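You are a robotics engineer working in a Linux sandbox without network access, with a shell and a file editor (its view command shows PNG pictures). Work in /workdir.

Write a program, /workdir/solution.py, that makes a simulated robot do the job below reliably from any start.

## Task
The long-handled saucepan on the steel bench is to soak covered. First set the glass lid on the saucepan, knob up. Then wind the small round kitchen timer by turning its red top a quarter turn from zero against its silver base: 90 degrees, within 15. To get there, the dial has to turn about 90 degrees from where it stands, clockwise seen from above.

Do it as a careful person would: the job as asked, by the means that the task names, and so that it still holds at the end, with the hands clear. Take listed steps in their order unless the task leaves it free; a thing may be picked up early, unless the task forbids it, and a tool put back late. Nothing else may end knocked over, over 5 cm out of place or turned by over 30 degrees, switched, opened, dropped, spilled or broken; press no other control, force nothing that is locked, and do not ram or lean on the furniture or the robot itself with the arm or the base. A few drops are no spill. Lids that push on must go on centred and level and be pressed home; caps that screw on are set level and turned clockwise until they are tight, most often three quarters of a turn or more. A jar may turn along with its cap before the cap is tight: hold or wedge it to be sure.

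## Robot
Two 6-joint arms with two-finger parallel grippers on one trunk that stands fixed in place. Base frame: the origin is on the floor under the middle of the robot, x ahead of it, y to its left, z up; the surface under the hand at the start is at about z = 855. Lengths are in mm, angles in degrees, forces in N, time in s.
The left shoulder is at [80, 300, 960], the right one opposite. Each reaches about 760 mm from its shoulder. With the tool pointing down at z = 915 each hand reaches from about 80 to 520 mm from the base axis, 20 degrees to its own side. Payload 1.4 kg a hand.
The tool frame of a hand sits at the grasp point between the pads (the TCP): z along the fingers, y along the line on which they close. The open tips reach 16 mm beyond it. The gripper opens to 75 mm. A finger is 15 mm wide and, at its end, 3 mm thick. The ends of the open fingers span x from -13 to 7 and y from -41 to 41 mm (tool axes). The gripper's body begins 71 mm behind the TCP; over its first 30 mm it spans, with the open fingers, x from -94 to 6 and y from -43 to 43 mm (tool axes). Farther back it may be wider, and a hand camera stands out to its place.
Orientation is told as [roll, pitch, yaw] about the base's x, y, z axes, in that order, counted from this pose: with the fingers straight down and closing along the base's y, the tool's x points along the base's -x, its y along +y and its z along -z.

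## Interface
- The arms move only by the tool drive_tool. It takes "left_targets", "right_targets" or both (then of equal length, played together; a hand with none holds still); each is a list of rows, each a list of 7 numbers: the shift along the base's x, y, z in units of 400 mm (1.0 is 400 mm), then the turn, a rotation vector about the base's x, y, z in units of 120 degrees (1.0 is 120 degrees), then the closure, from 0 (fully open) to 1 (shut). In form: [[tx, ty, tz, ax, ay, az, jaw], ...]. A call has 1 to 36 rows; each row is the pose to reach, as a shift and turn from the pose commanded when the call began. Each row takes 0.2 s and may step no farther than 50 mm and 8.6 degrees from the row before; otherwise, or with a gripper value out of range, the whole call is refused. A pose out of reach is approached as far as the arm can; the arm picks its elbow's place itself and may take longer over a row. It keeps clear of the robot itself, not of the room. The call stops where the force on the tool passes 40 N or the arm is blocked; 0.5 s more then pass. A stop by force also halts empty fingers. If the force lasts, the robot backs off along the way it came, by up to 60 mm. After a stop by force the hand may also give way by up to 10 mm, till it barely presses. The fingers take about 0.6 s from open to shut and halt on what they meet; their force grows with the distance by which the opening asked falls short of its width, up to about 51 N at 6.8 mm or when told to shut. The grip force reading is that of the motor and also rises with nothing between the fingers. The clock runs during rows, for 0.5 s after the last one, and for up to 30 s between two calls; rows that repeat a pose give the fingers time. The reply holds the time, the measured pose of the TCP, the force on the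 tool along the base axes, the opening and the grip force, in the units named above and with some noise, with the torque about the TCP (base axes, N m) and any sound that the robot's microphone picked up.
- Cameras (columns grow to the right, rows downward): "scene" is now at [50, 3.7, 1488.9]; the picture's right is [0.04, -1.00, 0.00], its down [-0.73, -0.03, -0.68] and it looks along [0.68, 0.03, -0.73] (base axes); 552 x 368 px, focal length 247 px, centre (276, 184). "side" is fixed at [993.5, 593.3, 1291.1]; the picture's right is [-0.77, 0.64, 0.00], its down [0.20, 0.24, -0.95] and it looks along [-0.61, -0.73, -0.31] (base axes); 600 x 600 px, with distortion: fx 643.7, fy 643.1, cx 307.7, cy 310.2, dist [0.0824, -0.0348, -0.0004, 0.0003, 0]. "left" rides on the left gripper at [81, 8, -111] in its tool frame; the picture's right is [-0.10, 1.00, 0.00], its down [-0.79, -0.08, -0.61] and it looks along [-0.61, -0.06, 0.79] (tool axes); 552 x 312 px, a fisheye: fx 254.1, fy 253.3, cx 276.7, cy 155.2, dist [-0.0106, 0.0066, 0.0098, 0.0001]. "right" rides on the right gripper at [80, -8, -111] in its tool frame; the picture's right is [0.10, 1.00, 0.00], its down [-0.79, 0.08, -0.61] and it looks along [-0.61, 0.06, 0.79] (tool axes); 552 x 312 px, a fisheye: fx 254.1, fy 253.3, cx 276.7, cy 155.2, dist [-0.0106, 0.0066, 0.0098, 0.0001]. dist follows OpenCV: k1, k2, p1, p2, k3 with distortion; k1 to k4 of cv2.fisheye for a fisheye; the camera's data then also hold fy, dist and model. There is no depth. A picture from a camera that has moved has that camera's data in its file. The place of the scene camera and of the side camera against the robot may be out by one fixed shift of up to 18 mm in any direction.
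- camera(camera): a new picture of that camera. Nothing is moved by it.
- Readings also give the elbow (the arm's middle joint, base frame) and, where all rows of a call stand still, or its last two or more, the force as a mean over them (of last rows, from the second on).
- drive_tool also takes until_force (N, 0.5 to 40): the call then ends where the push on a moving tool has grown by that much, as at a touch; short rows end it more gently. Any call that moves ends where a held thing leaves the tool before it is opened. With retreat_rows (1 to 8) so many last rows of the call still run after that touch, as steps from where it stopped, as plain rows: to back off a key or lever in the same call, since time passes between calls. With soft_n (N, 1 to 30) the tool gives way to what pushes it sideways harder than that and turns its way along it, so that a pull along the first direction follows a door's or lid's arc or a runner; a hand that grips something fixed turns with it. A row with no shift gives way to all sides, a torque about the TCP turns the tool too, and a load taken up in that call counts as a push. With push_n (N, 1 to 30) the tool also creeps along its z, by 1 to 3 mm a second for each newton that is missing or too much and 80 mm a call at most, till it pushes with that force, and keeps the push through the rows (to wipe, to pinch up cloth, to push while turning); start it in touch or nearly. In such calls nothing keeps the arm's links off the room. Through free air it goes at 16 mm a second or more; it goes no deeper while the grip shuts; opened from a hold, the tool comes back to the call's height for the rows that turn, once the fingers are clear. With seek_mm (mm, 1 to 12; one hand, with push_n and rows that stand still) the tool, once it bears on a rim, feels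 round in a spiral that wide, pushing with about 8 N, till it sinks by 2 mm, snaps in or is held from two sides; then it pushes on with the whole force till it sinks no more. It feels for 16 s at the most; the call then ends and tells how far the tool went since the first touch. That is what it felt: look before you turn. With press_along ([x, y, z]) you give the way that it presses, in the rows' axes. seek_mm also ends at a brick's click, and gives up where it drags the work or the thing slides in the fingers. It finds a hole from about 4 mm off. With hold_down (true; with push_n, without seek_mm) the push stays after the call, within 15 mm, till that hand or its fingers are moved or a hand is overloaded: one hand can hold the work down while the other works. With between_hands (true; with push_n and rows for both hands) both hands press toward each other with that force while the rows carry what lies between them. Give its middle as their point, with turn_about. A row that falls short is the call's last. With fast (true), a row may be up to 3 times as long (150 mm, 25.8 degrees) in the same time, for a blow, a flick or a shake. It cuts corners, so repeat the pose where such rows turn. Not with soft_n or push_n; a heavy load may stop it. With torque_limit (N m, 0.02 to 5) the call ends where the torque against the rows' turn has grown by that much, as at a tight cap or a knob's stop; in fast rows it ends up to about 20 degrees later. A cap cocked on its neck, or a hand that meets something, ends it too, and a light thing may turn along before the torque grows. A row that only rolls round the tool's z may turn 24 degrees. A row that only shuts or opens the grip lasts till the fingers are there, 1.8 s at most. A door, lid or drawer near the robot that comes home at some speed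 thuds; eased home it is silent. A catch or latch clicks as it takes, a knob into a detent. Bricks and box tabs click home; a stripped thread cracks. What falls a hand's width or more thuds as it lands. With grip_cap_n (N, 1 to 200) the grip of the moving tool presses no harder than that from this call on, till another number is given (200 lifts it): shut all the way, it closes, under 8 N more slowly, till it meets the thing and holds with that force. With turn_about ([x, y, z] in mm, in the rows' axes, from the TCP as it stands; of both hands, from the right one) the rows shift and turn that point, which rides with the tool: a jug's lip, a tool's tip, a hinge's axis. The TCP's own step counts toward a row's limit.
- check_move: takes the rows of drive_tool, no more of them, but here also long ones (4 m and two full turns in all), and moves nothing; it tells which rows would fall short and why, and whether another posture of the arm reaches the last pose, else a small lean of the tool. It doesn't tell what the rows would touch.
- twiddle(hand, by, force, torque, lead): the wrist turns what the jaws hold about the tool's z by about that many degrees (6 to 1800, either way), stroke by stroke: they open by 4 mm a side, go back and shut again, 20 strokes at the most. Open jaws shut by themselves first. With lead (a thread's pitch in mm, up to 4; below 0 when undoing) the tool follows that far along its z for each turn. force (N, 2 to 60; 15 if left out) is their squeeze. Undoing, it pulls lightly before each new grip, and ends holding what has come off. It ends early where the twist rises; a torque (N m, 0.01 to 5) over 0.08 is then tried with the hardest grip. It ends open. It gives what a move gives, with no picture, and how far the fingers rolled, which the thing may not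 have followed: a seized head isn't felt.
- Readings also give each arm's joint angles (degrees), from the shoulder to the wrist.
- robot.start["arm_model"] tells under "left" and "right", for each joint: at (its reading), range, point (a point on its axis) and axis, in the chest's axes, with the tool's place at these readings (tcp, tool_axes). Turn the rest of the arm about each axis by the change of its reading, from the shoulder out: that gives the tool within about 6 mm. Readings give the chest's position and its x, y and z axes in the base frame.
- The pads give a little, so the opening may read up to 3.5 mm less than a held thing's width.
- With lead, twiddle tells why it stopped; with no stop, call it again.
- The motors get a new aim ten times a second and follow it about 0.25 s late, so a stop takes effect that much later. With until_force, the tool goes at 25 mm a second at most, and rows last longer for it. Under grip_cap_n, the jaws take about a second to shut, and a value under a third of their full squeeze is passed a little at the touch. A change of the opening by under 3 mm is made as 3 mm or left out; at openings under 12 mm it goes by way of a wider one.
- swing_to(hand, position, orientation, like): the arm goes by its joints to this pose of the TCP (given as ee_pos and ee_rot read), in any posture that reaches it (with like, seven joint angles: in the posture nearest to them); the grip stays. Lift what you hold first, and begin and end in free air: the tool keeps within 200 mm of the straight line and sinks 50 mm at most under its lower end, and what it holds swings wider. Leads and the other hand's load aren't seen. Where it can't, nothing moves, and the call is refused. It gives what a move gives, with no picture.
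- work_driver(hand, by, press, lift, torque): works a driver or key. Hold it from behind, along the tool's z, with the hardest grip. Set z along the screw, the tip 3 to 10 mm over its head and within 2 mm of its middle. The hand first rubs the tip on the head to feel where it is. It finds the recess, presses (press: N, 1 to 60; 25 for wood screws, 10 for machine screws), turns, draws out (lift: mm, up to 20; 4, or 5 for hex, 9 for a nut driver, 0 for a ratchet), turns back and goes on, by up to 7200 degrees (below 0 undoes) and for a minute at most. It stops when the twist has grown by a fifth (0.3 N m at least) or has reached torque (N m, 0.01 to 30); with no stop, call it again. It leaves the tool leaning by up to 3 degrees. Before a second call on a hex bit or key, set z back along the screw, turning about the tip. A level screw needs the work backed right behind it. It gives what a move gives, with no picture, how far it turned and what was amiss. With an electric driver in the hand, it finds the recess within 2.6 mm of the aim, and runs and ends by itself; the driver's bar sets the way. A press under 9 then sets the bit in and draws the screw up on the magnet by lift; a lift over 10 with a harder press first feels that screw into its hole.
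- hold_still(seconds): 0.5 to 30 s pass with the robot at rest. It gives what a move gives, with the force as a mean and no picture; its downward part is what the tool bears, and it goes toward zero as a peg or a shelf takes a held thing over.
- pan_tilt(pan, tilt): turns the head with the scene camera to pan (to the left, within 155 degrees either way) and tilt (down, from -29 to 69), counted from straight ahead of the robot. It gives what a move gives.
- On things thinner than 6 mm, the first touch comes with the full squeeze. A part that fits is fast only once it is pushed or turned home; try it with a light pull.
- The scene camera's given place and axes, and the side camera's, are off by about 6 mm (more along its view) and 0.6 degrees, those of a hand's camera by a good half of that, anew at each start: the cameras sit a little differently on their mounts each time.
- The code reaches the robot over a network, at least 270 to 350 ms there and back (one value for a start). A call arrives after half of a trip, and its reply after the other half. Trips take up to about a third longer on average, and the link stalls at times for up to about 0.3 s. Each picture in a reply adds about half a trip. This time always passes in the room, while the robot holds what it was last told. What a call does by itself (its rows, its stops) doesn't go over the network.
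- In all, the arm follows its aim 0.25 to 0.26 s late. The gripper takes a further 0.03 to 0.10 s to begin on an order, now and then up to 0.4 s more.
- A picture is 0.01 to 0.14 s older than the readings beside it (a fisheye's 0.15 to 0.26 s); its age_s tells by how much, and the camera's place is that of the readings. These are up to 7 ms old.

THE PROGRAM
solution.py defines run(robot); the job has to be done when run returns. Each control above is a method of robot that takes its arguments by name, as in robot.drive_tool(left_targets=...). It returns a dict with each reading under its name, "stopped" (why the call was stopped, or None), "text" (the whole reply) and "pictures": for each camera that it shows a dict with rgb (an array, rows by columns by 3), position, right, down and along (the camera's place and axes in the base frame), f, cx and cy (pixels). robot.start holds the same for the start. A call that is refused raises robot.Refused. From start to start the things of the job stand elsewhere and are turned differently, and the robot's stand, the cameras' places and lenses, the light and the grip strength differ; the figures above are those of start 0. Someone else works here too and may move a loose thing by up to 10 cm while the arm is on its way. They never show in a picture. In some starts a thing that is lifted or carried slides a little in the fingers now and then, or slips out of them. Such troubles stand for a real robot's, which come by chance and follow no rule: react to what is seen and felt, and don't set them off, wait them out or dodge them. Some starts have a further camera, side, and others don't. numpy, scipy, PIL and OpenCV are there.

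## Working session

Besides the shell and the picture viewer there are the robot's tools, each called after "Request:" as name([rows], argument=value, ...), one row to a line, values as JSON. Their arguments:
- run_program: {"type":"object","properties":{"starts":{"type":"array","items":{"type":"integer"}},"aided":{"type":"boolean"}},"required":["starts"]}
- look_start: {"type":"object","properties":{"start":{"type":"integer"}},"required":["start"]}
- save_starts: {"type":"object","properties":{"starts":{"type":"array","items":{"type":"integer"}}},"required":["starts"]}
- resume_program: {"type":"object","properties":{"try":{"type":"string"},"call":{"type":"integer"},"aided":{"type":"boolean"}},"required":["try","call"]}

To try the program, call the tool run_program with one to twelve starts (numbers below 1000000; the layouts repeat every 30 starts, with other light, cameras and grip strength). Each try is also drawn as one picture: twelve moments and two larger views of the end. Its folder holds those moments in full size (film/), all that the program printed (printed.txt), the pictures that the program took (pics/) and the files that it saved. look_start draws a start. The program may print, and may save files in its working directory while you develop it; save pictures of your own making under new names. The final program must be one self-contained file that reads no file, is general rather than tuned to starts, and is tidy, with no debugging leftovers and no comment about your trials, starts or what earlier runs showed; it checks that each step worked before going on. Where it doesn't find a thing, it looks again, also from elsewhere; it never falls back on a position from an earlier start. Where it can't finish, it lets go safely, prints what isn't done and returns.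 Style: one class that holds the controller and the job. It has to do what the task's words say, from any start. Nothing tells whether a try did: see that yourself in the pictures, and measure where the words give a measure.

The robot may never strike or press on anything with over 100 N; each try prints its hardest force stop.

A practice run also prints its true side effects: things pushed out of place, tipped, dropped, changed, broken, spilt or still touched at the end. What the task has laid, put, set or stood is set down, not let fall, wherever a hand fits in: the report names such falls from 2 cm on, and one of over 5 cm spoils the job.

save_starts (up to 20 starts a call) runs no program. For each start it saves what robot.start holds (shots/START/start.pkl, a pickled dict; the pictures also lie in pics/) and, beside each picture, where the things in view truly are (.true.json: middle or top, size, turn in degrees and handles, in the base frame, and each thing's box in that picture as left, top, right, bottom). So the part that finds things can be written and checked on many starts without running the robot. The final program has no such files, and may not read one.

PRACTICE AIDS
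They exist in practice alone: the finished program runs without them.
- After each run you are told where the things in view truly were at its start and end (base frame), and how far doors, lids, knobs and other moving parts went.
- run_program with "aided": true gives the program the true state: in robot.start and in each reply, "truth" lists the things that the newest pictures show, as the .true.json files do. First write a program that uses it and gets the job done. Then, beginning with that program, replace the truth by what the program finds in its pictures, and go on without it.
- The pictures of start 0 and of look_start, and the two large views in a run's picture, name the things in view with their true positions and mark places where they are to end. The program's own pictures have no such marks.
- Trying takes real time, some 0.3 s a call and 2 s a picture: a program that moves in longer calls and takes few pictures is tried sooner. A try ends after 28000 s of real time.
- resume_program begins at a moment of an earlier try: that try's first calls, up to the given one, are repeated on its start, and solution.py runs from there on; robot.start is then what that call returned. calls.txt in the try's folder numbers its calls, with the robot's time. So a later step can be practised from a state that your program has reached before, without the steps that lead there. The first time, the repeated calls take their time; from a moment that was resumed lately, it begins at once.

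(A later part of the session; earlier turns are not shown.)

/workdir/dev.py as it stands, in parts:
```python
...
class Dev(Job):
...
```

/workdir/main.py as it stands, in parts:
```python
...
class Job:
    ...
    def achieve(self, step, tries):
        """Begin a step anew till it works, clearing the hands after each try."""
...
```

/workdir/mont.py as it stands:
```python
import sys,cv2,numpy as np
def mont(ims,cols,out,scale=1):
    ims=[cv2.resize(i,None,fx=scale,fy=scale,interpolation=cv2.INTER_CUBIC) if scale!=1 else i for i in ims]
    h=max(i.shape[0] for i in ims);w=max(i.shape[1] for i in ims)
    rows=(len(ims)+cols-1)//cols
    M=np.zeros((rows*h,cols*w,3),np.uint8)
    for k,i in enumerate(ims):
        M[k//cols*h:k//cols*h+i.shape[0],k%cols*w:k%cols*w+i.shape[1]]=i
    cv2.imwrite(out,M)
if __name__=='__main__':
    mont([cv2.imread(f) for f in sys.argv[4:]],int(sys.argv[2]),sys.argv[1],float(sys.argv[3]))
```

Request:
run_program(starts=[211,213,216,218,221,222,224,225,227,229,230,236], aided=false)

```text
start 211: the program ran to its end; ended at 173 s after 111 calls; force stops 0; side effects: none; picture: runs/034_start211/film.png
truly, at the start (base frame, mm): saucepan lid middle [520.0, -170.0, 884.0], turned -90.0 degrees; saucepan middle [580.0, -33.0, 904.0], turned -90.0 degrees; dial middle [359.0, 213.0, 903.0], turned to 0.0 degrees (shut 0.0, open 355.0); kitchen timer middle [359.0, 213.0, 872.0], turned 37.0 degrees; cutlery drawer middle [514.0, -425.0, 680.0], slid to 0.0 (shut 0.0, open 400.0); utensil drawer middle [519.0, 45.0, 704.0], slid to 0.0 (shut 0.0, open 400.0); carrot end middle [735.0, 275.0, 863.0], turned -10.0 degrees; sponge middle [620.0, 580.0, 871.0]; scouring pad middle [750.0, -190.0, 860.0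], turned -90.0 degrees; steam pan middle [710.0, -510.0, 905.0], turned -90.0 degrees; carrot end middle [775.0, 260.0, 863.0], turned -90.0 degrees; carrot end middle [800.0, 220.0, 863.0], turned -50.0 degrees
truly, at the end (base frame, mm): saucepan lid middle [592.0, 58.0, 971.0], turned -73.0 degrees; saucepan middle [587.0, -26.0, 904.0], turned -92.0 degrees; dial middle [355.0, 216.0, 903.0], turned to 90.6 degrees (shut 0.0, open 355.0); kitchen timer middle [355.0, 216.0, 872.0], turned 45.0 degrees; sponge middle [620.0, 580.0, 871.0]; cutlery drawer middle [514.0, -425.0, 680.0], slid to 0.0 (shut 0.0, open 400.0); steam pan middle [710.0, -510.0, 905.0], turned -90.0 degrees; carrot end middle [735.0, 275.0, 863.0], turned -10.0 degrees
truly, parts that move: dial turns from 0 (shut) to 355 (open) degrees: 0 at the start, 0 to 93.2 on the way, 90.6 at the end; cutlery drawer slides from 0 (shut) to 400 (open) mm: 0 at the start, 0 to 0 on the way, 0 at the end; utensil drawer slides from 0 (shut) to 400 (open) mm: 0 at the start, 0 to 0 on the way, 0 at the end; towel drawer slides from 0 (shut) to 400 (open) mm: 0 at the start, 0 to 0 on the way, 0 at the end; sanitiser pump slides from 0 (shut) to 20 (open) mm: -0 at the start, -0 to -0 on the way, -0 at the end; dish soap pump slides from 0 (shut) to 20 (open) mm: -0 at the start, -0 to -0 on the way, -0 at the end
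Done: the lid is on and the timer is wound by about 89 degrees.

start 213: the program ran to its end; ended at 241 s after 154 calls; force stops 0; side effects: none; picture: runs/034_start213/film.png
truly, at the start (base frame, mm): saucepan lid middle [520.0, -170.0, 884.0], turned -90.0 degrees; saucepan middle [580.0, -33.0, 904.0], turned -90.0 degrees; dial middle [456.0, 228.0, 903.0], turned to 0.0 degrees (shut 0.0, open 355.0); kitchen timer middle [456.0, 228.0, 872.0], turned 163.0 degrees; cutlery drawer middle [514.0, -425.0, 680.0], slid to 0.0 (shut 0.0, open 400.0); scouring pad middle [750.0, -190.0, 860.0], turned -90.0 degrees; steam pan middle [710.0, -510.0, 905.0], turned -90.0 degrees; utensil drawer middle [519.0, 45.0, 704.0], slid to 0.0 (shut 0.0, open 400.0); sponge middle [620.0, 580.0, 871.0]; carrot end middle [735.0, 275.0, 863.0], turned -10.0 degrees
truly, at the end (base frame, mm): saucepan lid middle [587.0, 57.0, 971.0], turned -70.0 degrees; saucepan middle [583.0, -27.0, 904.0], turned -92.0 degrees; dial middle [457.0, 231.0, 903.0], turned to 91.5 degrees (shut 0.0, open 355.0); kitchen timer middle [457.0, 231.0, 872.0], turned 163.0 degrees; sponge middle [620.0, 580.0, 871.0]; cutlery drawer middle [514.0, -425.0, 680.0], slid to 0.0 (shut 0.0, open 400.0); steam pan middle [710.0, -510.0, 905.0], turned -90.0 degrees; carrot end middle [735.0, 275.0, 863.0], turned -10.0 degrees
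truly, parts that move: dial turns from 0 (shut) to 355 (open) degrees: 0 at the start, 0 to 93.1 on the way, 91.5 at the end; cutlery drawer slides from 0 (shut) to 400 (open) mm: 0 at the start, 0 to 0 on the way, 0 at the end; utensil drawer slides from 0 (shut) to 400 (open) mm: 0 at the start, 0 to 0 on the way, 0 at the end; towel drawer slides from 0 (shut) to 400 (open) mm: 0 at the start, 0 to 0 on the way, 0 at the end; sanitiser pump slides from 0 (shut) to 20 (open) mm: -0 at the start, -0 to -0 on the way, -0 at the end; dish soap pump slides from 0 (shut) to 20 (open) mm: -0 at the start, -0 to -0 on the way, -0 at the end
Setback: the knob slipped out of the right hand
Setback: the dial slipped out of the left hand
Done: the lid is on and the timer is wound by about 89 degrees.

start 216: the program ran to its end; ended at 202 s after 125 calls; force stops 0; side effects: none; picture: runs/034_start216/film.png
truly, at the start (base frame, mm): saucepan lid middle [570.0, -220.0, 884.0], turned -90.0 degrees; saucepan middle [630.0, -83.0, 904.0], turned -90.0 degrees; dial middle [576.0, 145.0, 903.0], turned to 0.0 degrees (shut 0.0, open 355.0); kitchen timer middle [576.0, 145.0, 872.0], turned 59.0 degrees; cutlery drawer middle [564.0, -475.0, 680.0], slid to 0.0 (shut 0.0, open 400.0); sponge middle [670.0, 530.0, 871.0]; utensil drawer middle [569.0, -5.0, 704.0], slid to 0.0 (shut 0.0, open 400.0); carrot end middle [785.0, 225.0, 863.0], turned -10.0 degrees; scouring pad middle [800.0, -240.0, 860.0], turned -90.0 degrees; carrot end middle [825.0, 210.0, 863.0], turned -90.0 degrees; steam pan middle [760.0, -560.0, 905.0], turned -90.0 degrees
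truly, at the end (base frame, mm): saucepan lid middle [633.0, 1.0, 971.0], turned -72.0 degrees; saucepan middle [631.0, -82.0, 904.0], turned -90.0 degrees; dial middle [575.0, 145.0, 903.0], turned to 91.3 degrees (shut 0.0, open 355.0); kitchen timer middle [575.0, 145.0, 872.0], turned 61.0 degrees; sponge middle [670.0, 530.0, 871.0]; cutlery drawer middle [564.0, -475.0, 680.0], slid to 0.0 (shut 0.0, open 400.0)
truly, parts that move: dial turns from 0 (shut) to 355 (open) degrees: 0 at the start, 0 to 92.9 on the way, 91.3 at the end; cutlery drawer slides from 0 (shut) to 400 (open) mm: 0 at the start, 0 to 0 on the way, 0 at the end; utensil drawer slides from 0 (shut) to 400 (open) mm: 0 at the start, 0 to 0 on the way, 0 at the end; towel drawer slides from 0 (shut) to 400 (open) mm: 0 at the start, 0 to 0 on the way, 0 at the end; sanitiser pump slides from 0 (shut) to 20 (open) mm: -0 at the start, -0 to -0 on the way, -0 at the end; dish soap pump slides from 0 (shut) to 20 (open) mm: -0 at the start, -0 to -0 on the way, -0 at the end
Done: the lid is on and the timer is wound by about 89 degrees.

start 218: the program ran to its end; ended at 181 s after 113 calls; force stops 0; side effects: none; picture: runs/034_start218/film.png
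truly, at the start (base frame, mm): saucepan lid middle [520.0, -170.0, 884.0], turned -90.0 degrees; saucepan middle [580.0, -33.0, 904.0], turned -90.0 degrees; dial middle [381.0, 37.0, 903.0], turned to 0.0 degrees (shut 0.0, open 355.0); kitchen timer middle [381.0, 37.0, 872.0], turned -171.0 degrees; cutlery drawer middle [514.0, -425.0, 680.0], slid to 0.0 (shut 0.0, open 400.0); utensil drawer middle [519.0, 45.0, 704.0], slid to 0.0 (shut 0.0, open 400.0); carrot end middle [735.0, 275.0, 863.0], turned -10.0 degrees; sponge middle [620.0, 580.0, 871.0]; scouring pad middle [750.0, -190.0, 860.0], turned -90.0 degrees; steam pan middle [710.0, -510.0, 905.0], turned -90.0 degrees; carrot end middle [775.0, 260.0, 863.0], turned -90.0 degrees; carrot end middle [800.0, 220.0, 863.0], turned -50.0 degrees
truly, at the end (base frame, mm): saucepan lid middle [596.0, 60.0, 971.0], turned -72.0 degrees; saucepan middle [590.0, -23.0, 904.0], turned -93.0 degrees; dial middle [377.0, 38.0, 903.0], turned to 91.8 degrees (shut 0.0, open 355.0); kitchen timer middle [377.0, 38.0, 872.0], turned -174.0 degrees; sponge middle [620.0, 580.0, 871.0]; cutlery drawer middle [514.0, -425.0, 680.0], slid to 0.0 (shut 0.0, open 400.0); steam pan middle [710.0, -510.0, 905.0], turned -90.0 degrees; carrot end middle [735.0, 275.0, 863.0], turned -10.0 degrees
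truly, parts that move: dial turns from 0 (shut) to 355 (open) degrees: 0 at the start, 0 to 93.4 on the way, 91.8 at the end; cutlery drawer slides from 0 (shut) to 400 (open) mm: 0 at the start, 0 to 0 on the way, 0 at the end; utensil drawer slides from 0 (shut) to 400 (open) mm: 0 at the start, 0 to 0 on the way, 0 at the end; towel drawer slides from 0 (shut) to 400 (open) mm: 0 at the start, 0 to 0 on the way, 0 at the end; sanitiser pump slides from 0 (shut) to 20 (open) mm: -0 at the start, -0 to -0 on the way, -0 at the end; dish soap pump slides from 0 (shut) to 20 (open) mm: -0 at the start, -0 to -0 on the way, -0 at the end
Done: the lid is on and the timer is wound by about 89 degrees.

start 221: the program ran to its end; ended at 723 s after 452 calls; force stops 1, the hardest at 40 N; side effects: none; picture: runs/034_start221/film.png
truly, at the start (base frame, mm): saucepan lid middle [620.0, -120.0, 884.0], turned -90.0 degrees; saucepan middle [680.0, 17.0, 904.0], turned -90.0 degrees; dial middle [542.0, 325.0, 903.0], turned to 0.0 degrees (shut 0.0, open 355.0); kitchen timer middle [542.0, 325.0, 872.0], turned -32.0 degrees; cutlery drawer middle [614.0, -375.0, 680.0], slid to 0.0 (shut 0.0, open 400.0); utensil drawer middle [619.0, 95.0, 704.0], slid to 0.0 (shut 0.0, open 400.0); carrot end middle [835.0, 325.0, 863.0], turned -10.0 degrees; steam pan middle [810.0, -460.0, 905.0], turned -90.0 degrees
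truly, at the end (base frame, mm): saucepan lid middle [700.0, 95.0, 970.0], turned -88.0 degrees; saucepan middle [697.0, 11.0, 904.0], turned -91.0 degrees; dial middle [541.0, 324.0, 903.0], turned to 91.2 degrees (shut 0.0, open 355.0); kitchen timer middle [541.0, 324.0, 872.0], turned -31.0 degrees
truly, parts that move: dial turns from 0 (shut) to 355 (open) degrees: 0 at the start, 0 to 92.6 on the way, 91.2 at the end; cutlery drawer slides from 0 (shut) to 400 (open) mm: 0 at the start, 0 to 0 on the way, 0 at the end; utensil drawer slides from 0 (shut) to 400 (open) mm: 0 at the start, 0 to 0 on the way, 0 at the end; towel drawer slides from 0 (shut) to 400 (open) mm: 0 at the start, 0 to 0 on the way, 0 at the end; sanitiser pump slides from 0 (shut) to 20 (open) mm: -0 at the start, -0 to -0 on the way, -0 at the end; dish soap pump slides from 0 (shut) to 20 (open) mm: -0 at the start, -0 to -0 on the way, -0 at the end
Setback: the lid has moved
Setback: the knob slipped out of the right hand
Setback: the knob slipped out of the right hand
Setback: the knob slipped out of the right hand
Setback: the knob slipped out of the left hand
Setback: the half hidden saucepan is not where it was expected
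Setback: stopped (left hand): the force on the tool passed its limit at 40 N (the readings are from after the stop); the commanded pose is now the measured one
Setback: the load does not come up
Setback: the load does not come up
Done: the lid is on and the timer is wound by about 89 degrees.

start 222: the program ran to its end; ended at 173 s after 110 calls; force stops 0; side effects: none; picture: runs/034_start222/film.png
truly, at the start (base frame, mm): saucepan lid middle [620.0, -220.0, 884.0], turned -90.0 degrees; saucepan middle [680.0, -83.0, 904.0], turned -90.0 degrees; dial middle [431.0, 105.0, 903.0], turned to 0.0 degrees (shut 0.0, open 355.0); kitchen timer middle [431.0, 105.0, 872.0], turned 174.0 degrees; cutlery drawer middle [614.0, -475.0, 680.0], slid to 0.0 (shut 0.0, open 400.0); sponge middle [720.0, 530.0, 871.0]; utensil drawer middle [619.0, -5.0, 704.0], slid to 0.0 (shut 0.0, open 400.0); carrot end middle [835.0, 225.0, 863.0], turned -10.0 degrees
truly, at the end (base frame, mm): saucepan lid middle [678.0, 0.0, 971.0], turned -73.0 degrees; saucepan middle [680.0, -83.0, 904.0], turned -90.0 degrees; dial middle [433.0, 107.0, 903.0], turned to 91.4 degrees (shut 0.0, open 355.0); kitchen timer middle [433.0, 107.0, 872.0], turned 175.0 degrees; sponge middle [720.0, 530.0, 871.0]
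truly, parts that move: dial turns from 0 (shut) to 355 (open) degrees: 0 at the start, 0 to 93.1 on the way, 91.4 at the end; cutlery drawer slides from 0 (shut) to 400 (open) mm: 0 at the start, 0 to 0 on the way, 0 at the end; utensil drawer slides from 0 (shut) to 400 (open) mm: 0 at the start, 0 to 0 on the way, 0 at the end; sanitiser pump slides from 0 (shut) to 20 (open) mm: -0 at the start, -0 to -0 on the way, -0 at the end; dish soap pump slides from 0 (shut) to 20 (open) mm: -0 at the start, -0 to -0 on the way, -0 at the end
Done: the lid is on and the timer is wound by about 89 degrees.

start 224: the program ran to its end; ended at 357 s after 213 calls; force stops 0; side effects: none; picture: runs/034_start224/film.png
truly, at the start (base frame, mm): saucepan lid middle [620.0, -170.0, 884.0], turned -90.0 degrees; saucepan middle [680.0, -33.0, 904.0], turned -90.0 degrees; dial middle [491.0, 87.0, 903.0], turned to 0.0 degrees (shut 0.0, open 355.0); kitchen timer middle [491.0, 87.0, 872.0], turned -52.0 degrees; cutlery drawer middle [614.0, -425.0, 680.0], slid to 0.0 (shut 0.0, open 400.0); utensil drawer middle [619.0, 45.0, 704.0], slid to 0.0 (shut 0.0, open 400.0); sponge middle [720.0, 580.0, 871.0]; carrot end middle [835.0, 275.0, 863.0], turned -10.0 degrees
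truly, at the end (base frame, mm): saucepan lid middle [700.0, 43.0, 971.0], turned -76.0 degrees; saucepan middle [698.0, -40.0, 904.0], turned -90.0 degrees; dial middle [494.0, 92.0, 903.0], turned to 90.7 degrees (shut 0.0, open 355.0); kitchen timer middle [494.0, 92.0, 872.0], turned -49.0 degrees
truly, parts that move: dial turns from 0 (shut) to 355 (open) degrees: 0 at the start, 0 to 92.4 on the way, 90.7 at the end; cutlery drawer slides from 0 (shut) to 400 (open) mm: 0 at the start, 0 to 0 on the way, 0 at the end; utensil drawer slides from 0 (shut) to 400 (open) mm: 0 at the start, 0 to 0 on the way, 0 at the end; towel drawer slides from 0 (shut) to 400 (open) mm: 0 at the start, 0 to 0 on the way, 0 at the end; sanitiser pump slides from 0 (shut) to 20 (open) mm: -0 at the start, -0 to -0 on the way, -0 at the end; dish soap pump slides from 0 (shut) to 20 (open) mm: -0 at the start, -0 to -0 on the way, -0 at the end
Setback: the knob is not where it was expected
Setback: the knob is not where it was expected
Setback: the knob is not where it was expected
Done: the lid is on and the timer is wound by about 89 degrees.

start 225: the program ran to its end; ended at 175 s after 108 calls; force stops 0; side effects: none; picture: runs/034_start225/film.png
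truly, at the start (base frame, mm): saucepan lid middle [570.0, -170.0, 884.0], turned -90.0 degrees; saucepan middle [630.0, -33.0, 904.0], turned -90.0 degrees; dial middle [483.0, -11.0, 903.0], turned to 0.0 degrees (shut 0.0, open 355.0); cutlery drawer middle [564.0, -425.0, 680.0], slid to 0.0 (shut 0.0, open 400.0); kitchen timer middle [483.0, -11.0, 872.0], turned -178.0 degrees; utensil drawer middle [569.0, 45.0, 704.0], slid to 0.0 (shut 0.0, open 400.0); carrot end middle [785.0, 275.0, 863.0], turned -10.0 degrees; sponge middle [670.0, 580.0, 871.0]; steam pan middle [760.0, -510.0, 905.0], turned -90.0 degrees; scouring pad middle [800.0, -190.0, 860.0], turned -90.0 degrees; carrot end middle [825.0, 260.0, 863.0], turned -90.0 degrees
truly, at the end (base frame, mm): saucepan lid middle [633.0, 50.0, 970.0], turned -73.0 degrees; saucepan middle [631.0, -33.0, 904.0], turned -90.0 degrees; dial middle [488.0, -9.0, 903.0], turned to 90.5 degrees (shut 0.0, open 355.0); sponge middle [670.0, 580.0, 871.0]; cutlery drawer middle [564.0, -425.0, 680.0], slid to 0.0 (shut 0.0, open 400.0); kitchen timer middle [488.0, -9.0, 872.0], turned -179.0 degrees
truly, parts that move: dial turns from 0 (shut) to 355 (open) degrees: 0 at the start, 0 to 92.1 on the way, 90.5 at the end; cutlery drawer slides from 0 (shut) to 400 (open) mm: 0 at the start, 0 to 0 on the way, 0 at the end; utensil drawer slides from 0 (shut) to 400 (open) mm: 0 at the start, 0 to 0 on the way, 0 at the end; towel drawer slides from 0 (shut) to 400 (open) mm: 0 at the start, 0 to 0 on the way, 0 at the end; sanitiser pump slides from 0 (shut) to 20 (open) mm: -0 at the start, -0 to -0 on the way, -0 at the end; dish soap pump slides from 0 (shut) to 20 (open) mm: -0 at the start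, -0 to -0 on the way, -0 at the end
Done: the lid is on and the timer is wound by about 89 degrees.

start 227: the program ran to its end; ended at 319 s after 198 calls; force stops 0; side effects: none; picture: runs/034_start227/film.png
truly, at the start (base frame, mm): saucepan lid middle [620.0, -220.0, 884.0], turned -90.0 degrees; saucepan middle [680.0, -83.0, 904.0], turned -90.0 degrees; dial middle [566.0, 218.0, 903.0], turned to 0.0 degrees (shut 0.0, open 355.0); kitchen timer middle [566.0, 218.0, 872.0], turned -154.0 degrees; cutlery drawer middle [614.0, -475.0, 680.0], slid to 0.0 (shut 0.0, open 400.0); sponge middle [720.0, 530.0, 871.0]; utensil drawer middle [619.0, -5.0, 704.0], slid to 0.0 (shut 0.0, open 400.0); carrot end middle [835.0, 225.0, 863.0], turned -10.0 degrees
truly, at the end (base frame, mm): saucepan lid middle [679.0, 0.0, 971.0], turned -75.0 degrees; saucepan middle [680.0, -83.0, 904.0], turned -90.0 degrees; dial middle [567.0, 218.0, 903.0], turned to 91.5 degrees (shut 0.0, open 355.0); kitchen timer middle [567.0, 218.0, 872.0], turned -158.0 degrees; sponge middle [720.0, 530.0, 871.0]
truly, parts that move: dial turns from 0 (shut) to 355 (open) degrees: 0 at the start, 0 to 93 on the way, 91.5 at the end; cutlery drawer slides from 0 (shut) to 400 (open) mm: 0 at the start, 0 to 0 on the way, 0 at the end; utensil drawer slides from 0 (shut) to 400 (open) mm: 0 at the start, 0 to 0 on the way, 0 at the end; towel drawer slides from 0 (shut) to 400 (open) mm: 0 at the start, 0 to 0 on the way, 0 at the end; sanitiser pump slides from 0 (shut) to 20 (open) mm: -0 at the start, -0 to -0 on the way, -0 at the end; dish soap pump slides from 0 (shut) to 20 (open) mm: -0 at the start, -0 to -0 on the way, -0 at the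 end
Setback: the knob slipped out of the right hand
Setback: the knob slipped out of the right hand
Setback: the knob slipped out of the right hand
Setback: the dial slipped out of the left hand
Done: the lid is on and the timer is wound by about 90 degrees.

start 229: the program ran to its end; ended at 226 s after 142 calls; force stops 0; side effects: none; picture: runs/034_start229/film.png
truly, at the start (base frame, mm): saucepan lid middle [520.0, -170.0, 884.0], turned -90.0 degrees; saucepan middle [580.0, -33.0, 904.0], turned -90.0 degrees; dial middle [440.0, 208.0, 903.0], turned to 0.0 degrees (shut 0.0, open 355.0); kitchen timer middle [440.0, 208.0, 872.0], turned 125.0 degrees; cutlery drawer middle [514.0, -425.0, 680.0], slid to 0.0 (shut 0.0, open 400.0); utensil drawer middle [519.0, 45.0, 704.0], slid to 0.0 (shut 0.0, open 400.0); carrot end middle [735.0, 275.0, 863.0], turned -10.0 degrees; sponge middle [620.0, 580.0, 871.0]; scouring pad middle [750.0, -190.0, 860.0], turned -90.0 degrees; steam pan middle [710.0, -510.0, 905.0], turned -90.0 degrees; carrot end middle [775.0, 260.0, 863.0], turned -90.0 degrees; carrot end middle [800.0, 220.0, 863.0], turned -50.0 degrees
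truly, at the end (base frame, mm): saucepan lid middle [591.0, 55.0, 971.0], turned -70.0 degrees; saucepan middle [588.0, -28.0, 904.0], turned -91.0 degrees; dial middle [436.0, 209.0, 903.0], turned to 91.7 degrees (shut 0.0, open 355.0); kitchen timer middle [436.0, 209.0, 872.0], turned 124.0 degrees; sponge middle [620.0, 580.0, 871.0]; cutlery drawer middle [514.0, -425.0, 680.0], slid to 0.0 (shut 0.0, open 400.0); steam pan middle [710.0, -510.0, 905.0], turned -90.0 degrees; carrot end middle [735.0, 275.0, 863.0], turned -10.0 degrees
truly, parts that move: dial turns from 0 (shut) to 355 (open) degrees: 0 at the start, 0 to 93.2 on the way, 91.7 at the end; cutlery drawer slides from 0 (shut) to 400 (open) mm: 0 at the start, 0 to 0 on the way, 0 at the end; utensil drawer slides from 0 (shut) to 400 (open) mm: 0 at the start, 0 to 0 on the way, 0 at the end; towel drawer slides from 0 (shut) to 400 (open) mm: 0 at the start, 0 to 0 on the way, 0 at the end; sanitiser pump slides from 0 (shut) to 20 (open) mm: -0 at the start, -0 to -0 on the way, -0 at the end; dish soap pump slides from 0 (shut) to 20 (open) mm: -0 at the start, -0 to -0 on the way, -0 at the end
Setback: the knob slipped out of the right hand
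Done: the lid is on and the timer is wound by about 89 degrees.

start 230: the program ran to its end; ended at 215 s after 133 calls; force stops 0; side effects: none; picture: runs/034_start230/film.png
truly, at the start (base frame, mm): saucepan lid middle [570.0, -170.0, 884.0], turned -90.0 degrees; saucepan middle [630.0, -33.0, 904.0], turned -90.0 degrees; dial middle [483.0, 34.0, 903.0], turned to 0.0 degrees (shut 0.0, open 355.0); kitchen timer middle [483.0, 34.0, 872.0], turned 134.0 degrees; cutlery drawer middle [564.0, -425.0, 680.0], slid to 0.0 (shut 0.0, open 400.0); utensil drawer middle [569.0, 45.0, 704.0], slid to 0.0 (shut 0.0, open 400.0); carrot end middle [785.0, 275.0, 863.0], turned -10.0 degrees; sponge middle [670.0, 580.0, 871.0]; scouring pad middle [800.0, -190.0, 860.0], turned -90.0 degrees; steam pan middle [760.0, -510.0, 905.0], turned -90.0 degrees
truly, at the end (base frame, mm): saucepan lid middle [630.0, 49.0, 970.0], turned -77.0 degrees; saucepan middle [630.0, -33.0, 904.0], turned -90.0 degrees; dial middle [486.0, 31.0, 903.0], turned to 92.8 degrees (shut 0.0, open 355.0); kitchen timer middle [486.0, 31.0, 872.0], turned 132.0 degrees; sponge middle [670.0, 580.0, 871.0]; cutlery drawer middle [564.0, -425.0, 680.0], slid to 0.0 (shut 0.0, open 400.0)
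truly, parts that move: dial turns from 0 (shut) to 355 (open) degrees: 0 at the start, 0 to 94.4 on the way, 92.8 at the end; cutlery drawer slides from 0 (shut) to 400 (open) mm: 0 at the start, 0 to 0 on the way, 0 at the end; utensil drawer slides from 0 (shut) to 400 (open) mm: 0 at the start, 0 to 0 on the way, 0 at the end; towel drawer slides from 0 (shut) to 400 (open) mm: 0 at the start, 0 to 0 on the way, 0 at the end; sanitiser pump slides from 0 (shut) to 20 (open) mm: -0 at the start, -0 to -0 on the way, -0 at the end; dish soap pump slides from 0 (shut) to 20 (open) mm: -0 at the start, -0 to -0 on the way, -0 at the end
Setback: the knob slipped out of the right hand
Done: the lid is on and the timer is wound by about 89 degrees.

start 236: the program ran to its end; ended at 461 s after 300 calls; force stops 0; side effects: none; picture: runs/034_start236/film.png
truly, at the start (base frame, mm): saucepan lid middle [570.0, -120.0, 884.0], turned -90.0 degrees; saucepan middle [630.0, 17.0, 904.0], turned -90.0 degrees; dial middle [577.0, 245.0, 903.0], turned to 0.0 degrees (shut 0.0, open 355.0); kitchen timer middle [577.0, 245.0, 872.0], turned -53.0 degrees; cutlery drawer middle [564.0, -375.0, 680.0], slid to 0.0 (shut 0.0, open 400.0); utensil drawer middle [569.0, 95.0, 704.0], slid to 0.0 (shut 0.0, open 400.0); carrot end middle [785.0, 325.0, 863.0], turned -10.0 degrees; steam pan middle [760.0, -460.0, 905.0], turned -90.0 degrees; sponge middle [670.0, 630.0, 871.0]; scouring pad middle [800.0, -140.0, 860.0], turned -90.0 degrees
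truly, at the end (base frame, mm): saucepan lid middle [644.0, 102.0, 971.0], turned -83.0 degrees; saucepan middle [660.0, 21.0, 904.0], turned -78.0 degrees; dial middle [578.0, 241.0, 903.0], turned to 90.7 degrees (shut 0.0, open 355.0); kitchen timer middle [578.0, 241.0, 872.0], turned -70.0 degrees; cutlery drawer middle [564.0, -375.0, 680.0], slid to 0.0 (shut 0.0, open 400.0); steam pan middle [760.0, -460.0, 905.0], turned -90.0 degrees
truly, parts that move: dial turns from 0 (shut) to 355 (open) degrees: 0 at the start, 0 to 92.2 on the way, 90.7 at the end; cutlery drawer slides from 0 (shut) to 400 (open) mm: 0 at the start, 0 to 0 on the way, 0 at the end; utensil drawer slides from 0 (shut) to 400 (open) mm: 0 at the start, 0 to 0 on the way, 0 at the end; sanitiser pump slides from 0 (shut) to 20 (open) mm: -0 at the start, -0 to -0 on the way, -0 at the end; towel drawer slides from 0 (shut) to 400 (open) mm: 0 at the start, 0 to 0 on the way, 0 at the end; dish soap pump slides from 0 (shut) to 20 (open) mm: -0 at the start, -0 to -0 on the way, -0 at the end
Setback: the lid has moved
Setback: the knob slipped out of the right hand
Setback: the knob slipped out of the right hand
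Setback: the knob slipped out of the right hand
Setback: the dial slipped out of the left hand
Setback: the dial slipped out of the left hand
Done: the lid is on and the timer is wound by about 89 degrees.
```

```bash
cd /workdir; for r in 224 221; do ls runs/034_start$r/pics | grep png | sed 's/.png//; s/_\(.\).*/\1/' | tr '\n' ' '; echo; done
cat > pv.py <<'E'
import sys,cv2,glob
from mont import mont
L=[]
for n in sys.argv[2:]:
    f=glob.glob('runs/%s/pics/%s_*.png'%(sys.argv[1],n))[0];im=cv2.imread(f)
    im=im[40:352].copy() if 'scene' in f else im[::-1,::-1].copy()
    im=im[:,76:476].copy();cv2.putText(im,f.split('/')[-1][:-4],(5,14),0,.5,(0,255,255),1);L.append(im)
mont(L,4,'v/a.png')
E
```

```text
000l 000r 000s 000s 002l 004r 012s 017r 022r 027r 036l 045l 048l 052l 066l 072l 076l 081l 088s 093l 098l 103l 109s 114l 117l 122l 128s 133l 136l 140l 152r 155r 158r 162r 179r 184s 187l 190l 197l 209l 212r 215r 221r 226l 235l 245l 249s 
000l 000r 000s 000s 002l 004r 012s 017r 023s 028r 033r 037r 044l 056s 061r 066r 070r 074l 087s 092r 097r 101r 108l 119s 124r 128r 132r 136l 145l 149l 152l 155l 168l 173l 178l 182l 193s 197l 202l 206l 215r 218r 221r 224r 246s 250l 254l 259l 269r 273r 276r 298s 302l 306l 311l 337s 341l 345l 349l 384s 388l 392l 396l 407r 410r 413r 416r 419r 422r 436r 440s 443l 446l 451l 460l 464r 467r 470r 475l 483l 493l 497s 
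```

```bash
cd /workdir; python pv.py 034_start224 072 076 081 093 098 103 117 122 && cp v/a.png v/b.png; python pv.py 034_start221 182 224 259 276 311 349 396 436
```

```text
(no output)
```

View /workdir/v/b.png

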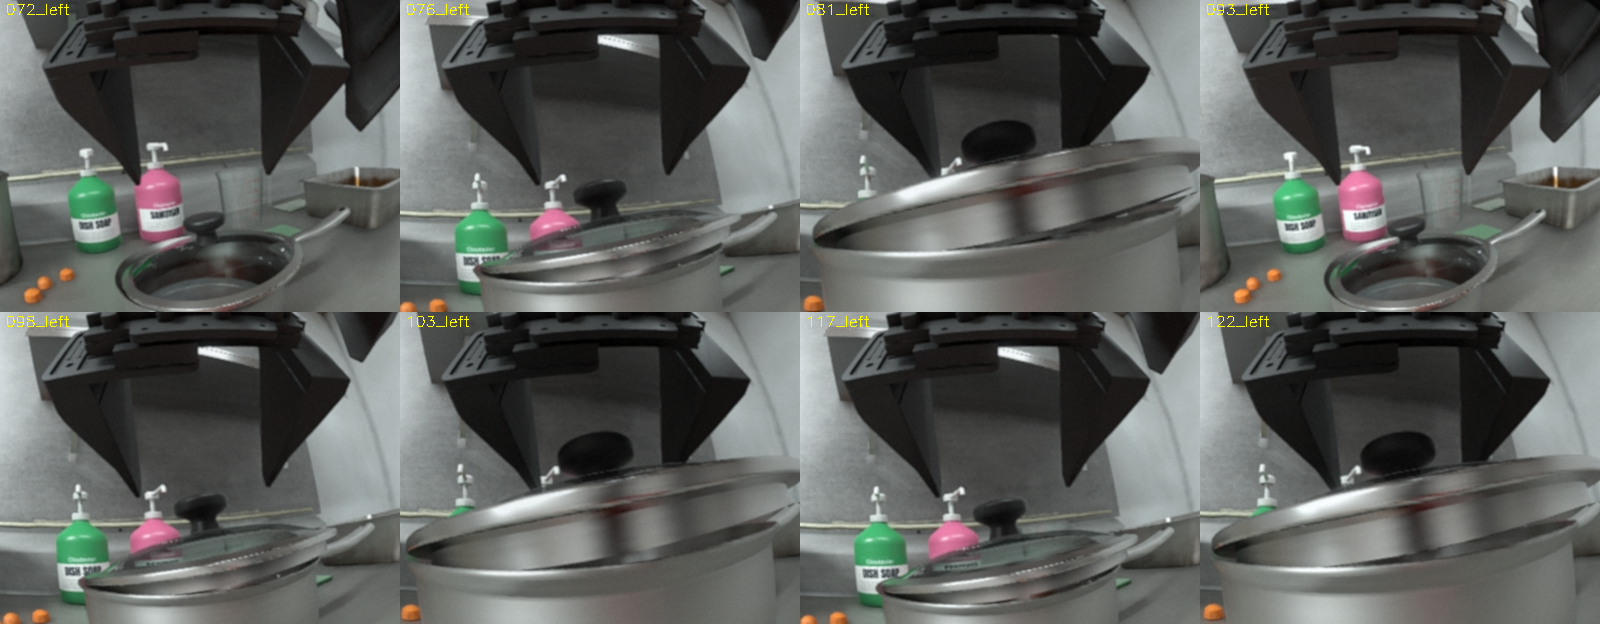

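View /workdir/v/a.png

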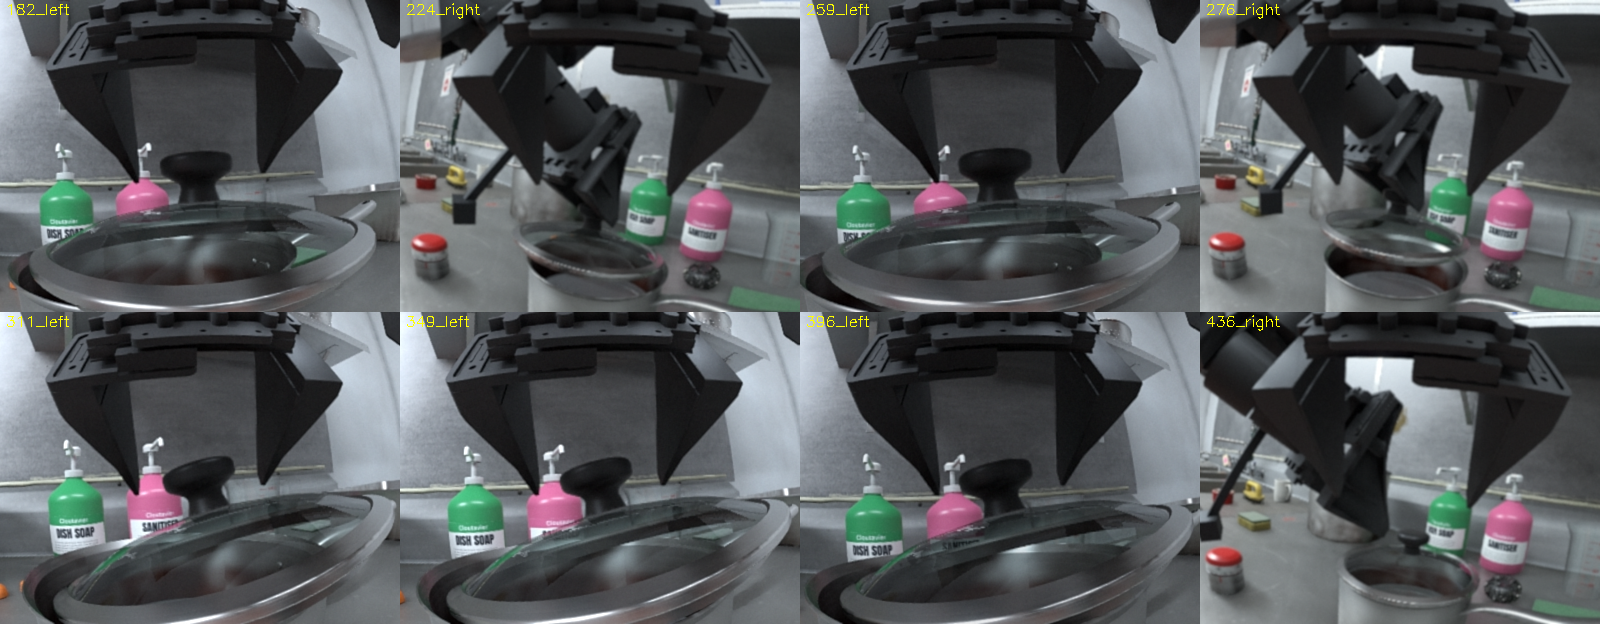

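```bash
cd /workdir; grep -n pan_tilt runs/034_start221/calls.txt | tr '\n' ' '; cat > x9.py <<'E'

def run(robot):
    j = Dev(robot)
    try:
        j.achieve(j.calibrate, 1)
        print(j.achieve(j.cover_pan, 3))
    except Exception: print(traceback.format_exc()[-900:])
    finally: pickle.dump(j.shots, open('shots.pkl', 'wb'))
E
cat main.py dev.py x9.py > solution.py
```

```text
9:9 13.6 s pan_tilt 18:18 33.3 s pan_tilt 44:44 76.9 s pan_tilt 69:69 118.6 s pan_tilt 96:96 163.6 s pan_tilt 162:162 263.9 s pan_tilt 211:211 341.7 s pan_tilt 260:260 420.0 s pan_tilt 297:297 480.4 s pan_tilt 342:342 551.6 s pan_tilt 396:396 636.0 s pan_tilt 451:451 722.8 s pan_tilt 
```

Request:
resume_program(try="034_start221", call=259, aided=true)

```text
start 221: the program ran to its end; ended at 569 s after 97 calls; force stops 1, the hardest at 40 N; side effects: none; picture: runs/035_start221/film.png
truly, at the start (base frame, mm): saucepan lid middle [620.0, -120.0, 884.0], turned -90.0 degrees; saucepan middle [680.0, 17.0, 904.0], turned -90.0 degrees; dial middle [542.0, 325.0, 903.0], turned to 0.0 degrees (shut 0.0, open 355.0); kitchen timer middle [542.0, 325.0, 872.0], turned -32.0 degrees; cutlery drawer middle [614.0, -375.0, 680.0], slid to 0.0 (shut 0.0, open 400.0); utensil drawer middle [619.0, 95.0, 704.0], slid to 0.0 (shut 0.0, open 400.0); carrot end middle [835.0, 325.0, 863.0], turned -10.0 degrees; steam pan middle [810.0, -460.0, 905.0], turned -90.0 degrees
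truly, at the end (base frame, mm): saucepan lid middle [691.0, 98.0, 970.0], turned -88.0 degrees; saucepan middle [689.0, 14.0, 904.0], turned -91.0 degrees; dial middle [542.0, 325.0, 903.0], turned to 0.0 degrees (shut 0.0, open 355.0); kitchen timer middle [542.0, 325.0, 872.0], turned -32.0 degrees; cutlery drawer middle [614.0, -375.0, 680.0], slid to 0.0 (shut 0.0, open 400.0)
truly, parts that move: dial turns from 0 (shut) to 355 (open) degrees: 0 at the start, 0 to 0 on the way, 0 at the end; cutlery drawer slides from 0 (shut) to 400 (open) mm: 0 at the start, 0 to 0 on the way, 0 at the end; utensil drawer slides from 0 (shut) to 400 (open) mm: 0 at the start, 0 to 0 on the way, 0 at the end; towel drawer slides from 0 (shut) to 400 (open) mm: 0 at the start, 0 to 0 on the way, 0 at the end; sanitiser pump slides from 0 (shut) to 20 (open) mm: -0 at the start, -0 to -0 on the way, -0 at the end; dish soap pump slides from 0 (shut) to 20 (open) mm: -0 at the start, -0 to -0 on the way, -0 at the end
Setback: the load does not come up
True
```

```bash
cd /workdir; cp final_v2.py solution.py; d=$(ls -d runs/035_*); grep -v "# fit\|# mount\|# down" $d/debug.txt | sed 's/ tim .*0\.0 / /; s/  */ /g' | sed -n '7,32p' | cut -c1-215
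```

```text
19 448.3 left [-1.4 5. -5.1] [-0. -0.1 0.4] 0.0 -> [ 668.8 82. 1008. ] [-0.2, -61.7, -19.6] 75.0 el 56.8 F [10.1, -4.1, 4.1] | lid [666.0, 84.0, 975.0] 13 pan [680. 99.] 
20 449.6 left [-4.4 3.3 4.8] [0.2 0.3 0.2] 0.0 -> [ 663.9 85.2 1009.9] [-0.1, -61.0, -19.5] 75.0 el 58.1 F [11.7, -4.4, 3.0] | lid [666.0, 84.0, 975.0] 13 pan [680. 99.] 
21 451.2 left [0. 0. 0.] [0. 0. 0.] 1.0 -> [ 663.9 87.2 1010.9] [0.2, -61.1, -19.4] 39.5 el 58.4 F [-7.8, 2.7, -0.3] | lid [665.0, 86.0, 975.0] 10 pan [680. 100.] 
22 452.9 left [ 5.7 -2. 35. ] [ 3.4 -6.7 -0.6] 1.0 -> [ 664.5 88.3 1015.8] [10.2, -61.2, -28.6] 39.5 el 58.3 F [9.4, -3.9, -1.7] | lid [666.0, 90.0, 977.0] 6 pan [680. 100.] 
23 454.1 left [-0.3 -0.5 12. ] [ 2.2 -2.9 0.1] 1.0 -> [ 661.6 88.8 1017.5] [16.4, -60.6, -34.2] 39.5 el 59.6 F [5.0, -1.3, -2.2] | lid [663.0, 92.0, 979.0] 4 pan [680. 100.] 
24 455.3 left [ 1.1 -0.8 12. ] [ 0.8 -2.4 0.2] 1.0 -> [ 662.5 88.2 1027.6] [20.7, -61.6, -38.2] 39.5 el 60.1 F [0.0, -0.2, -3.9] | lid [665.0, 91.0, 989.0] 3 pan [680. 100.] 
25 456.3 left [ 0.7 -0.5 12. ] [ 0.2 -1.4 0.3] 1.0 -> [ 662.3 87.9 1027.9] [20.7, -61.6, -38.2] 39.5 el 60.2 F [3.4, -0.2, -3.6] | lid [665.0, 91.0, 989.0] 3 pan [680. 100.] 
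26 457.4 left [ 0.8 -0.4 12. ] [ 0.2 -1.4 0.3] 1.0 -> [ 662.3 87.9 1028. ] [20.7, -61.6, -38.2] 39.5 el 60.2 F [2.9, -0.4, -3.1] | lid [665.0, 91.0, 989.0] 3 pan [680. 100.] 
27 458.5 left [ 0.8 -0.4 12. ] [ 0.2 -1.4 0.3] 1.0 -> [ 662.3 87.9 1028.1] [20.7, -61.7, -38.3] 39.5 el 60.2 F [3.5, -1.1, -3.9] | lid [665.0, 91.0, 989.0] 3 pan [680. 100.] 
28 459.5 left [ 0.8 -0.4 12. ] [ 0.2 -1.4 0.3] 1.0 -> [ 662.1 88.1 1028. ] [20.7, -61.7, -38.3] 39.5 el 60.2 F [1.7, -0.4, -3.6] | lid [665.0, 91.0, 989.0] 3 pan [680. 100.] 
29 460.6 left [ 0.9 -0.4 12. ] [ 0.2 -1.4 0.3] 1.0 -> [ 662.1 88.1 1028.2] [20.7, -61.7, -38.3] 39.5 el 60.2 F [3.2, -1.2, -3.9] | lid [665.0, 91.0, 989.0] 3 pan [680. 100.] 
30 461.6 left [ 0.9 -0.4 12. ] [ 0.2 -1.4 0.3] 1.0 -> [ 662.1 88. 1028.3] [20.8, -61.7, -38.3] 39.5 el 60.2 F [2.1, -1.4, -3.9] | lid [665.0, 91.0, 989.0] 3 pan [680. 100.] 
 # SETBACK the load does not come up
31 465.8 right [-203.6 -402.8 -37.6] [ -4.6 29.2 -47.3] 0.0 -> [ 351.8 -377.9 1039.4] [0.1, -24.3, -15.2] 75.0 el 96.5 F [0.3, 0.6, -0.2] | lid [665.0, 91.0, 990.0] 3 pan [680. 100.] 
32 467.3 left [ 1.9 -0.5 0.2] [-8.3 5.3 0.8] 1.0 -> [ 661.6 86.6 1053.4] [2.3, -64.0, -20.3] 39.5 el 54.2 F [-8.1, 3.3, -5.0] | lid [663.0, 84.0, 1016.0] 8 pan [680. 100.] 
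33 468.5 left [ 2.3 0.6 -24.5] [ 0.1 3.1 -1. ] 1.0 -> [ 662.4 87.9 1019.1] [0.4, -59.9, -19.4] 39.5 el 53.9 F [-7.4, 2.0, -5.0] | lid [662.0, 86.0, 982.0] 10 pan [680. 100.] 
34 469.9 left [ 0.8 -0.4 -5. ] [0. 0. 0.] 1.0 -> [ 663.6 88.1 1019.4] [0.4, -60.0, -19.4] 39.5 el 53.9 F [-3.5, 0.5, -2.7] | lid [663.0, 86.0, 983.0] 10 pan [680. 100.] 
35 471.4 left [ 0. -0. -5.] [0. 0. 0.] 1.0 -> [ 664.1 88.1 1014.2] [0.4, -60.0, -19.4] 39.5 el 54.9 F [1.0, -0.6, -0.7] | lid [663.0, 86.0, 977.0] 10 pan [680. 100.] 
36 472.8 left [-0. -0. -5.] [0. 0. 0.] 1.0 -> [ 668.2 88.2 1011.9] [0.3, -61.1, -19.1] 39.5 el 56.1 F [5.3, -2.1, 0.2] | lid [668.0, 87.0, 975.0] 10 pan [680. 100.] 
37 474.2 left [-0. -0. -5.] [0. 0. 0.] 1.0 -> [ 668.4 88. 1011.4] [0.3, -61.4, -19.1] 39.5 el 56.8 F [8.5, -3.0, 2.3] | lid [668.0, 87.0, 974.0] 9 pan [680. 99.] 
38 475.7 left [-0. -0. -5.] [0. 0. 0.] 1.0 -> [ 668.2 87.9 1011.2] [0.3, -61.8, -19.1] 39.5 el 57.9 F [4.6, -1.1, 3.2] | lid [669.0, 87.0, 974.0] 9 pan [680. 99.] 
39 477.1 left [-0. -0. -5.] [0. 0. 0.] 1.0 -> [ 669.1 88.1 1011.1] [0.3, -62.6, -19.1] 39.4 el 59.2 F [4.4, -1.2, 3.5] | lid [669.0, 87.0, 975.0] 9 pan [681. 99.] 
40 478.5 left [0. 0. 0.] [0. 0. 0.] 0.0 -> [ 670.3 88.1 1012.7] [0.3, -63.1, -19.0] 75.0 el 59.2 F [0.1, -0.5, 0.0] | lid [669.0, 87.0, 975.0] 9 pan [681. 99.] 
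41 480.2 left [-51.9 18.2 70. ] [0. 0. 0.] 0.0 -> [ 624.1 103.4 1083.9] [0.2, -64.3, -18.9] 75.0 el 65.5 F [6.0, -1.5, 2.7] | lid [669.0, 87.0, 975.0] 9 pan [681. 99.] 
42 484.0 left [-274.1 276.6 -38.9] [ 1.1 39.9 32.8] 0.0 -> [ 350. 381.2 1048.7] [-0.3, -25.3, 15.8] 75.0 el 95.3 F [3.7, 0.6, 1.8] | lid [669.0, 87.0, 975.0] 9 pan [681. 99.] 
45 492.4 right [202.5 402.4 37.8] [ 4.7 -30.2 47.3] 0.0 -> [ 551.8 22. 1081.7] [0.2, -54.5, 33.0] 75.0 el 45.8 F [-1.0, -1.1, -0.5] | lid [669.0, 87.0, 975.0] 9 pan [681. 99.] 
```

```bash
cd /workdir && ls && diff solution.py final_v2.py && echo same && wc -l solution.py main.py
```

```text
__pycache__
a1.py
a2.py
a3.py
aid.py
b1.py
dev.py
ds.py
dv.py
ex1.py
ex2.py
ex3.py
exbase.py
exp.py
f1.py
f2.py
f3.py
fin.sh
final_v1.py
final_v2.py
g1.py
g2.py
geo.py
h1.py
h2.py
h3.py
h4.py
hough.py
hv.py
ident.py
job.py
k2.py
k3.py
kin.py
l1.py
l2.py
lg.sh
main.py
main_v17.py
main_v18.py
main_v23.py
main_v28.py
main_v29.py
mont.py
p1.py
p2.py
pics
pv.py
refine.py
runs
s1.py
s2.py
shapes.py
shots
sm.sh
solution.py
start0
t1.py
t2.py
t3.py
t5.py
t6.py
t7.py
t8.py
tab.py
tw.sh
v
vis.py
x1.py
x2.py
x3.py
x4.py
x5.py
x6.py
x7.py
x8.py
x9.py
same
  760 solution.py
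  774 main.py
 1534 total
```

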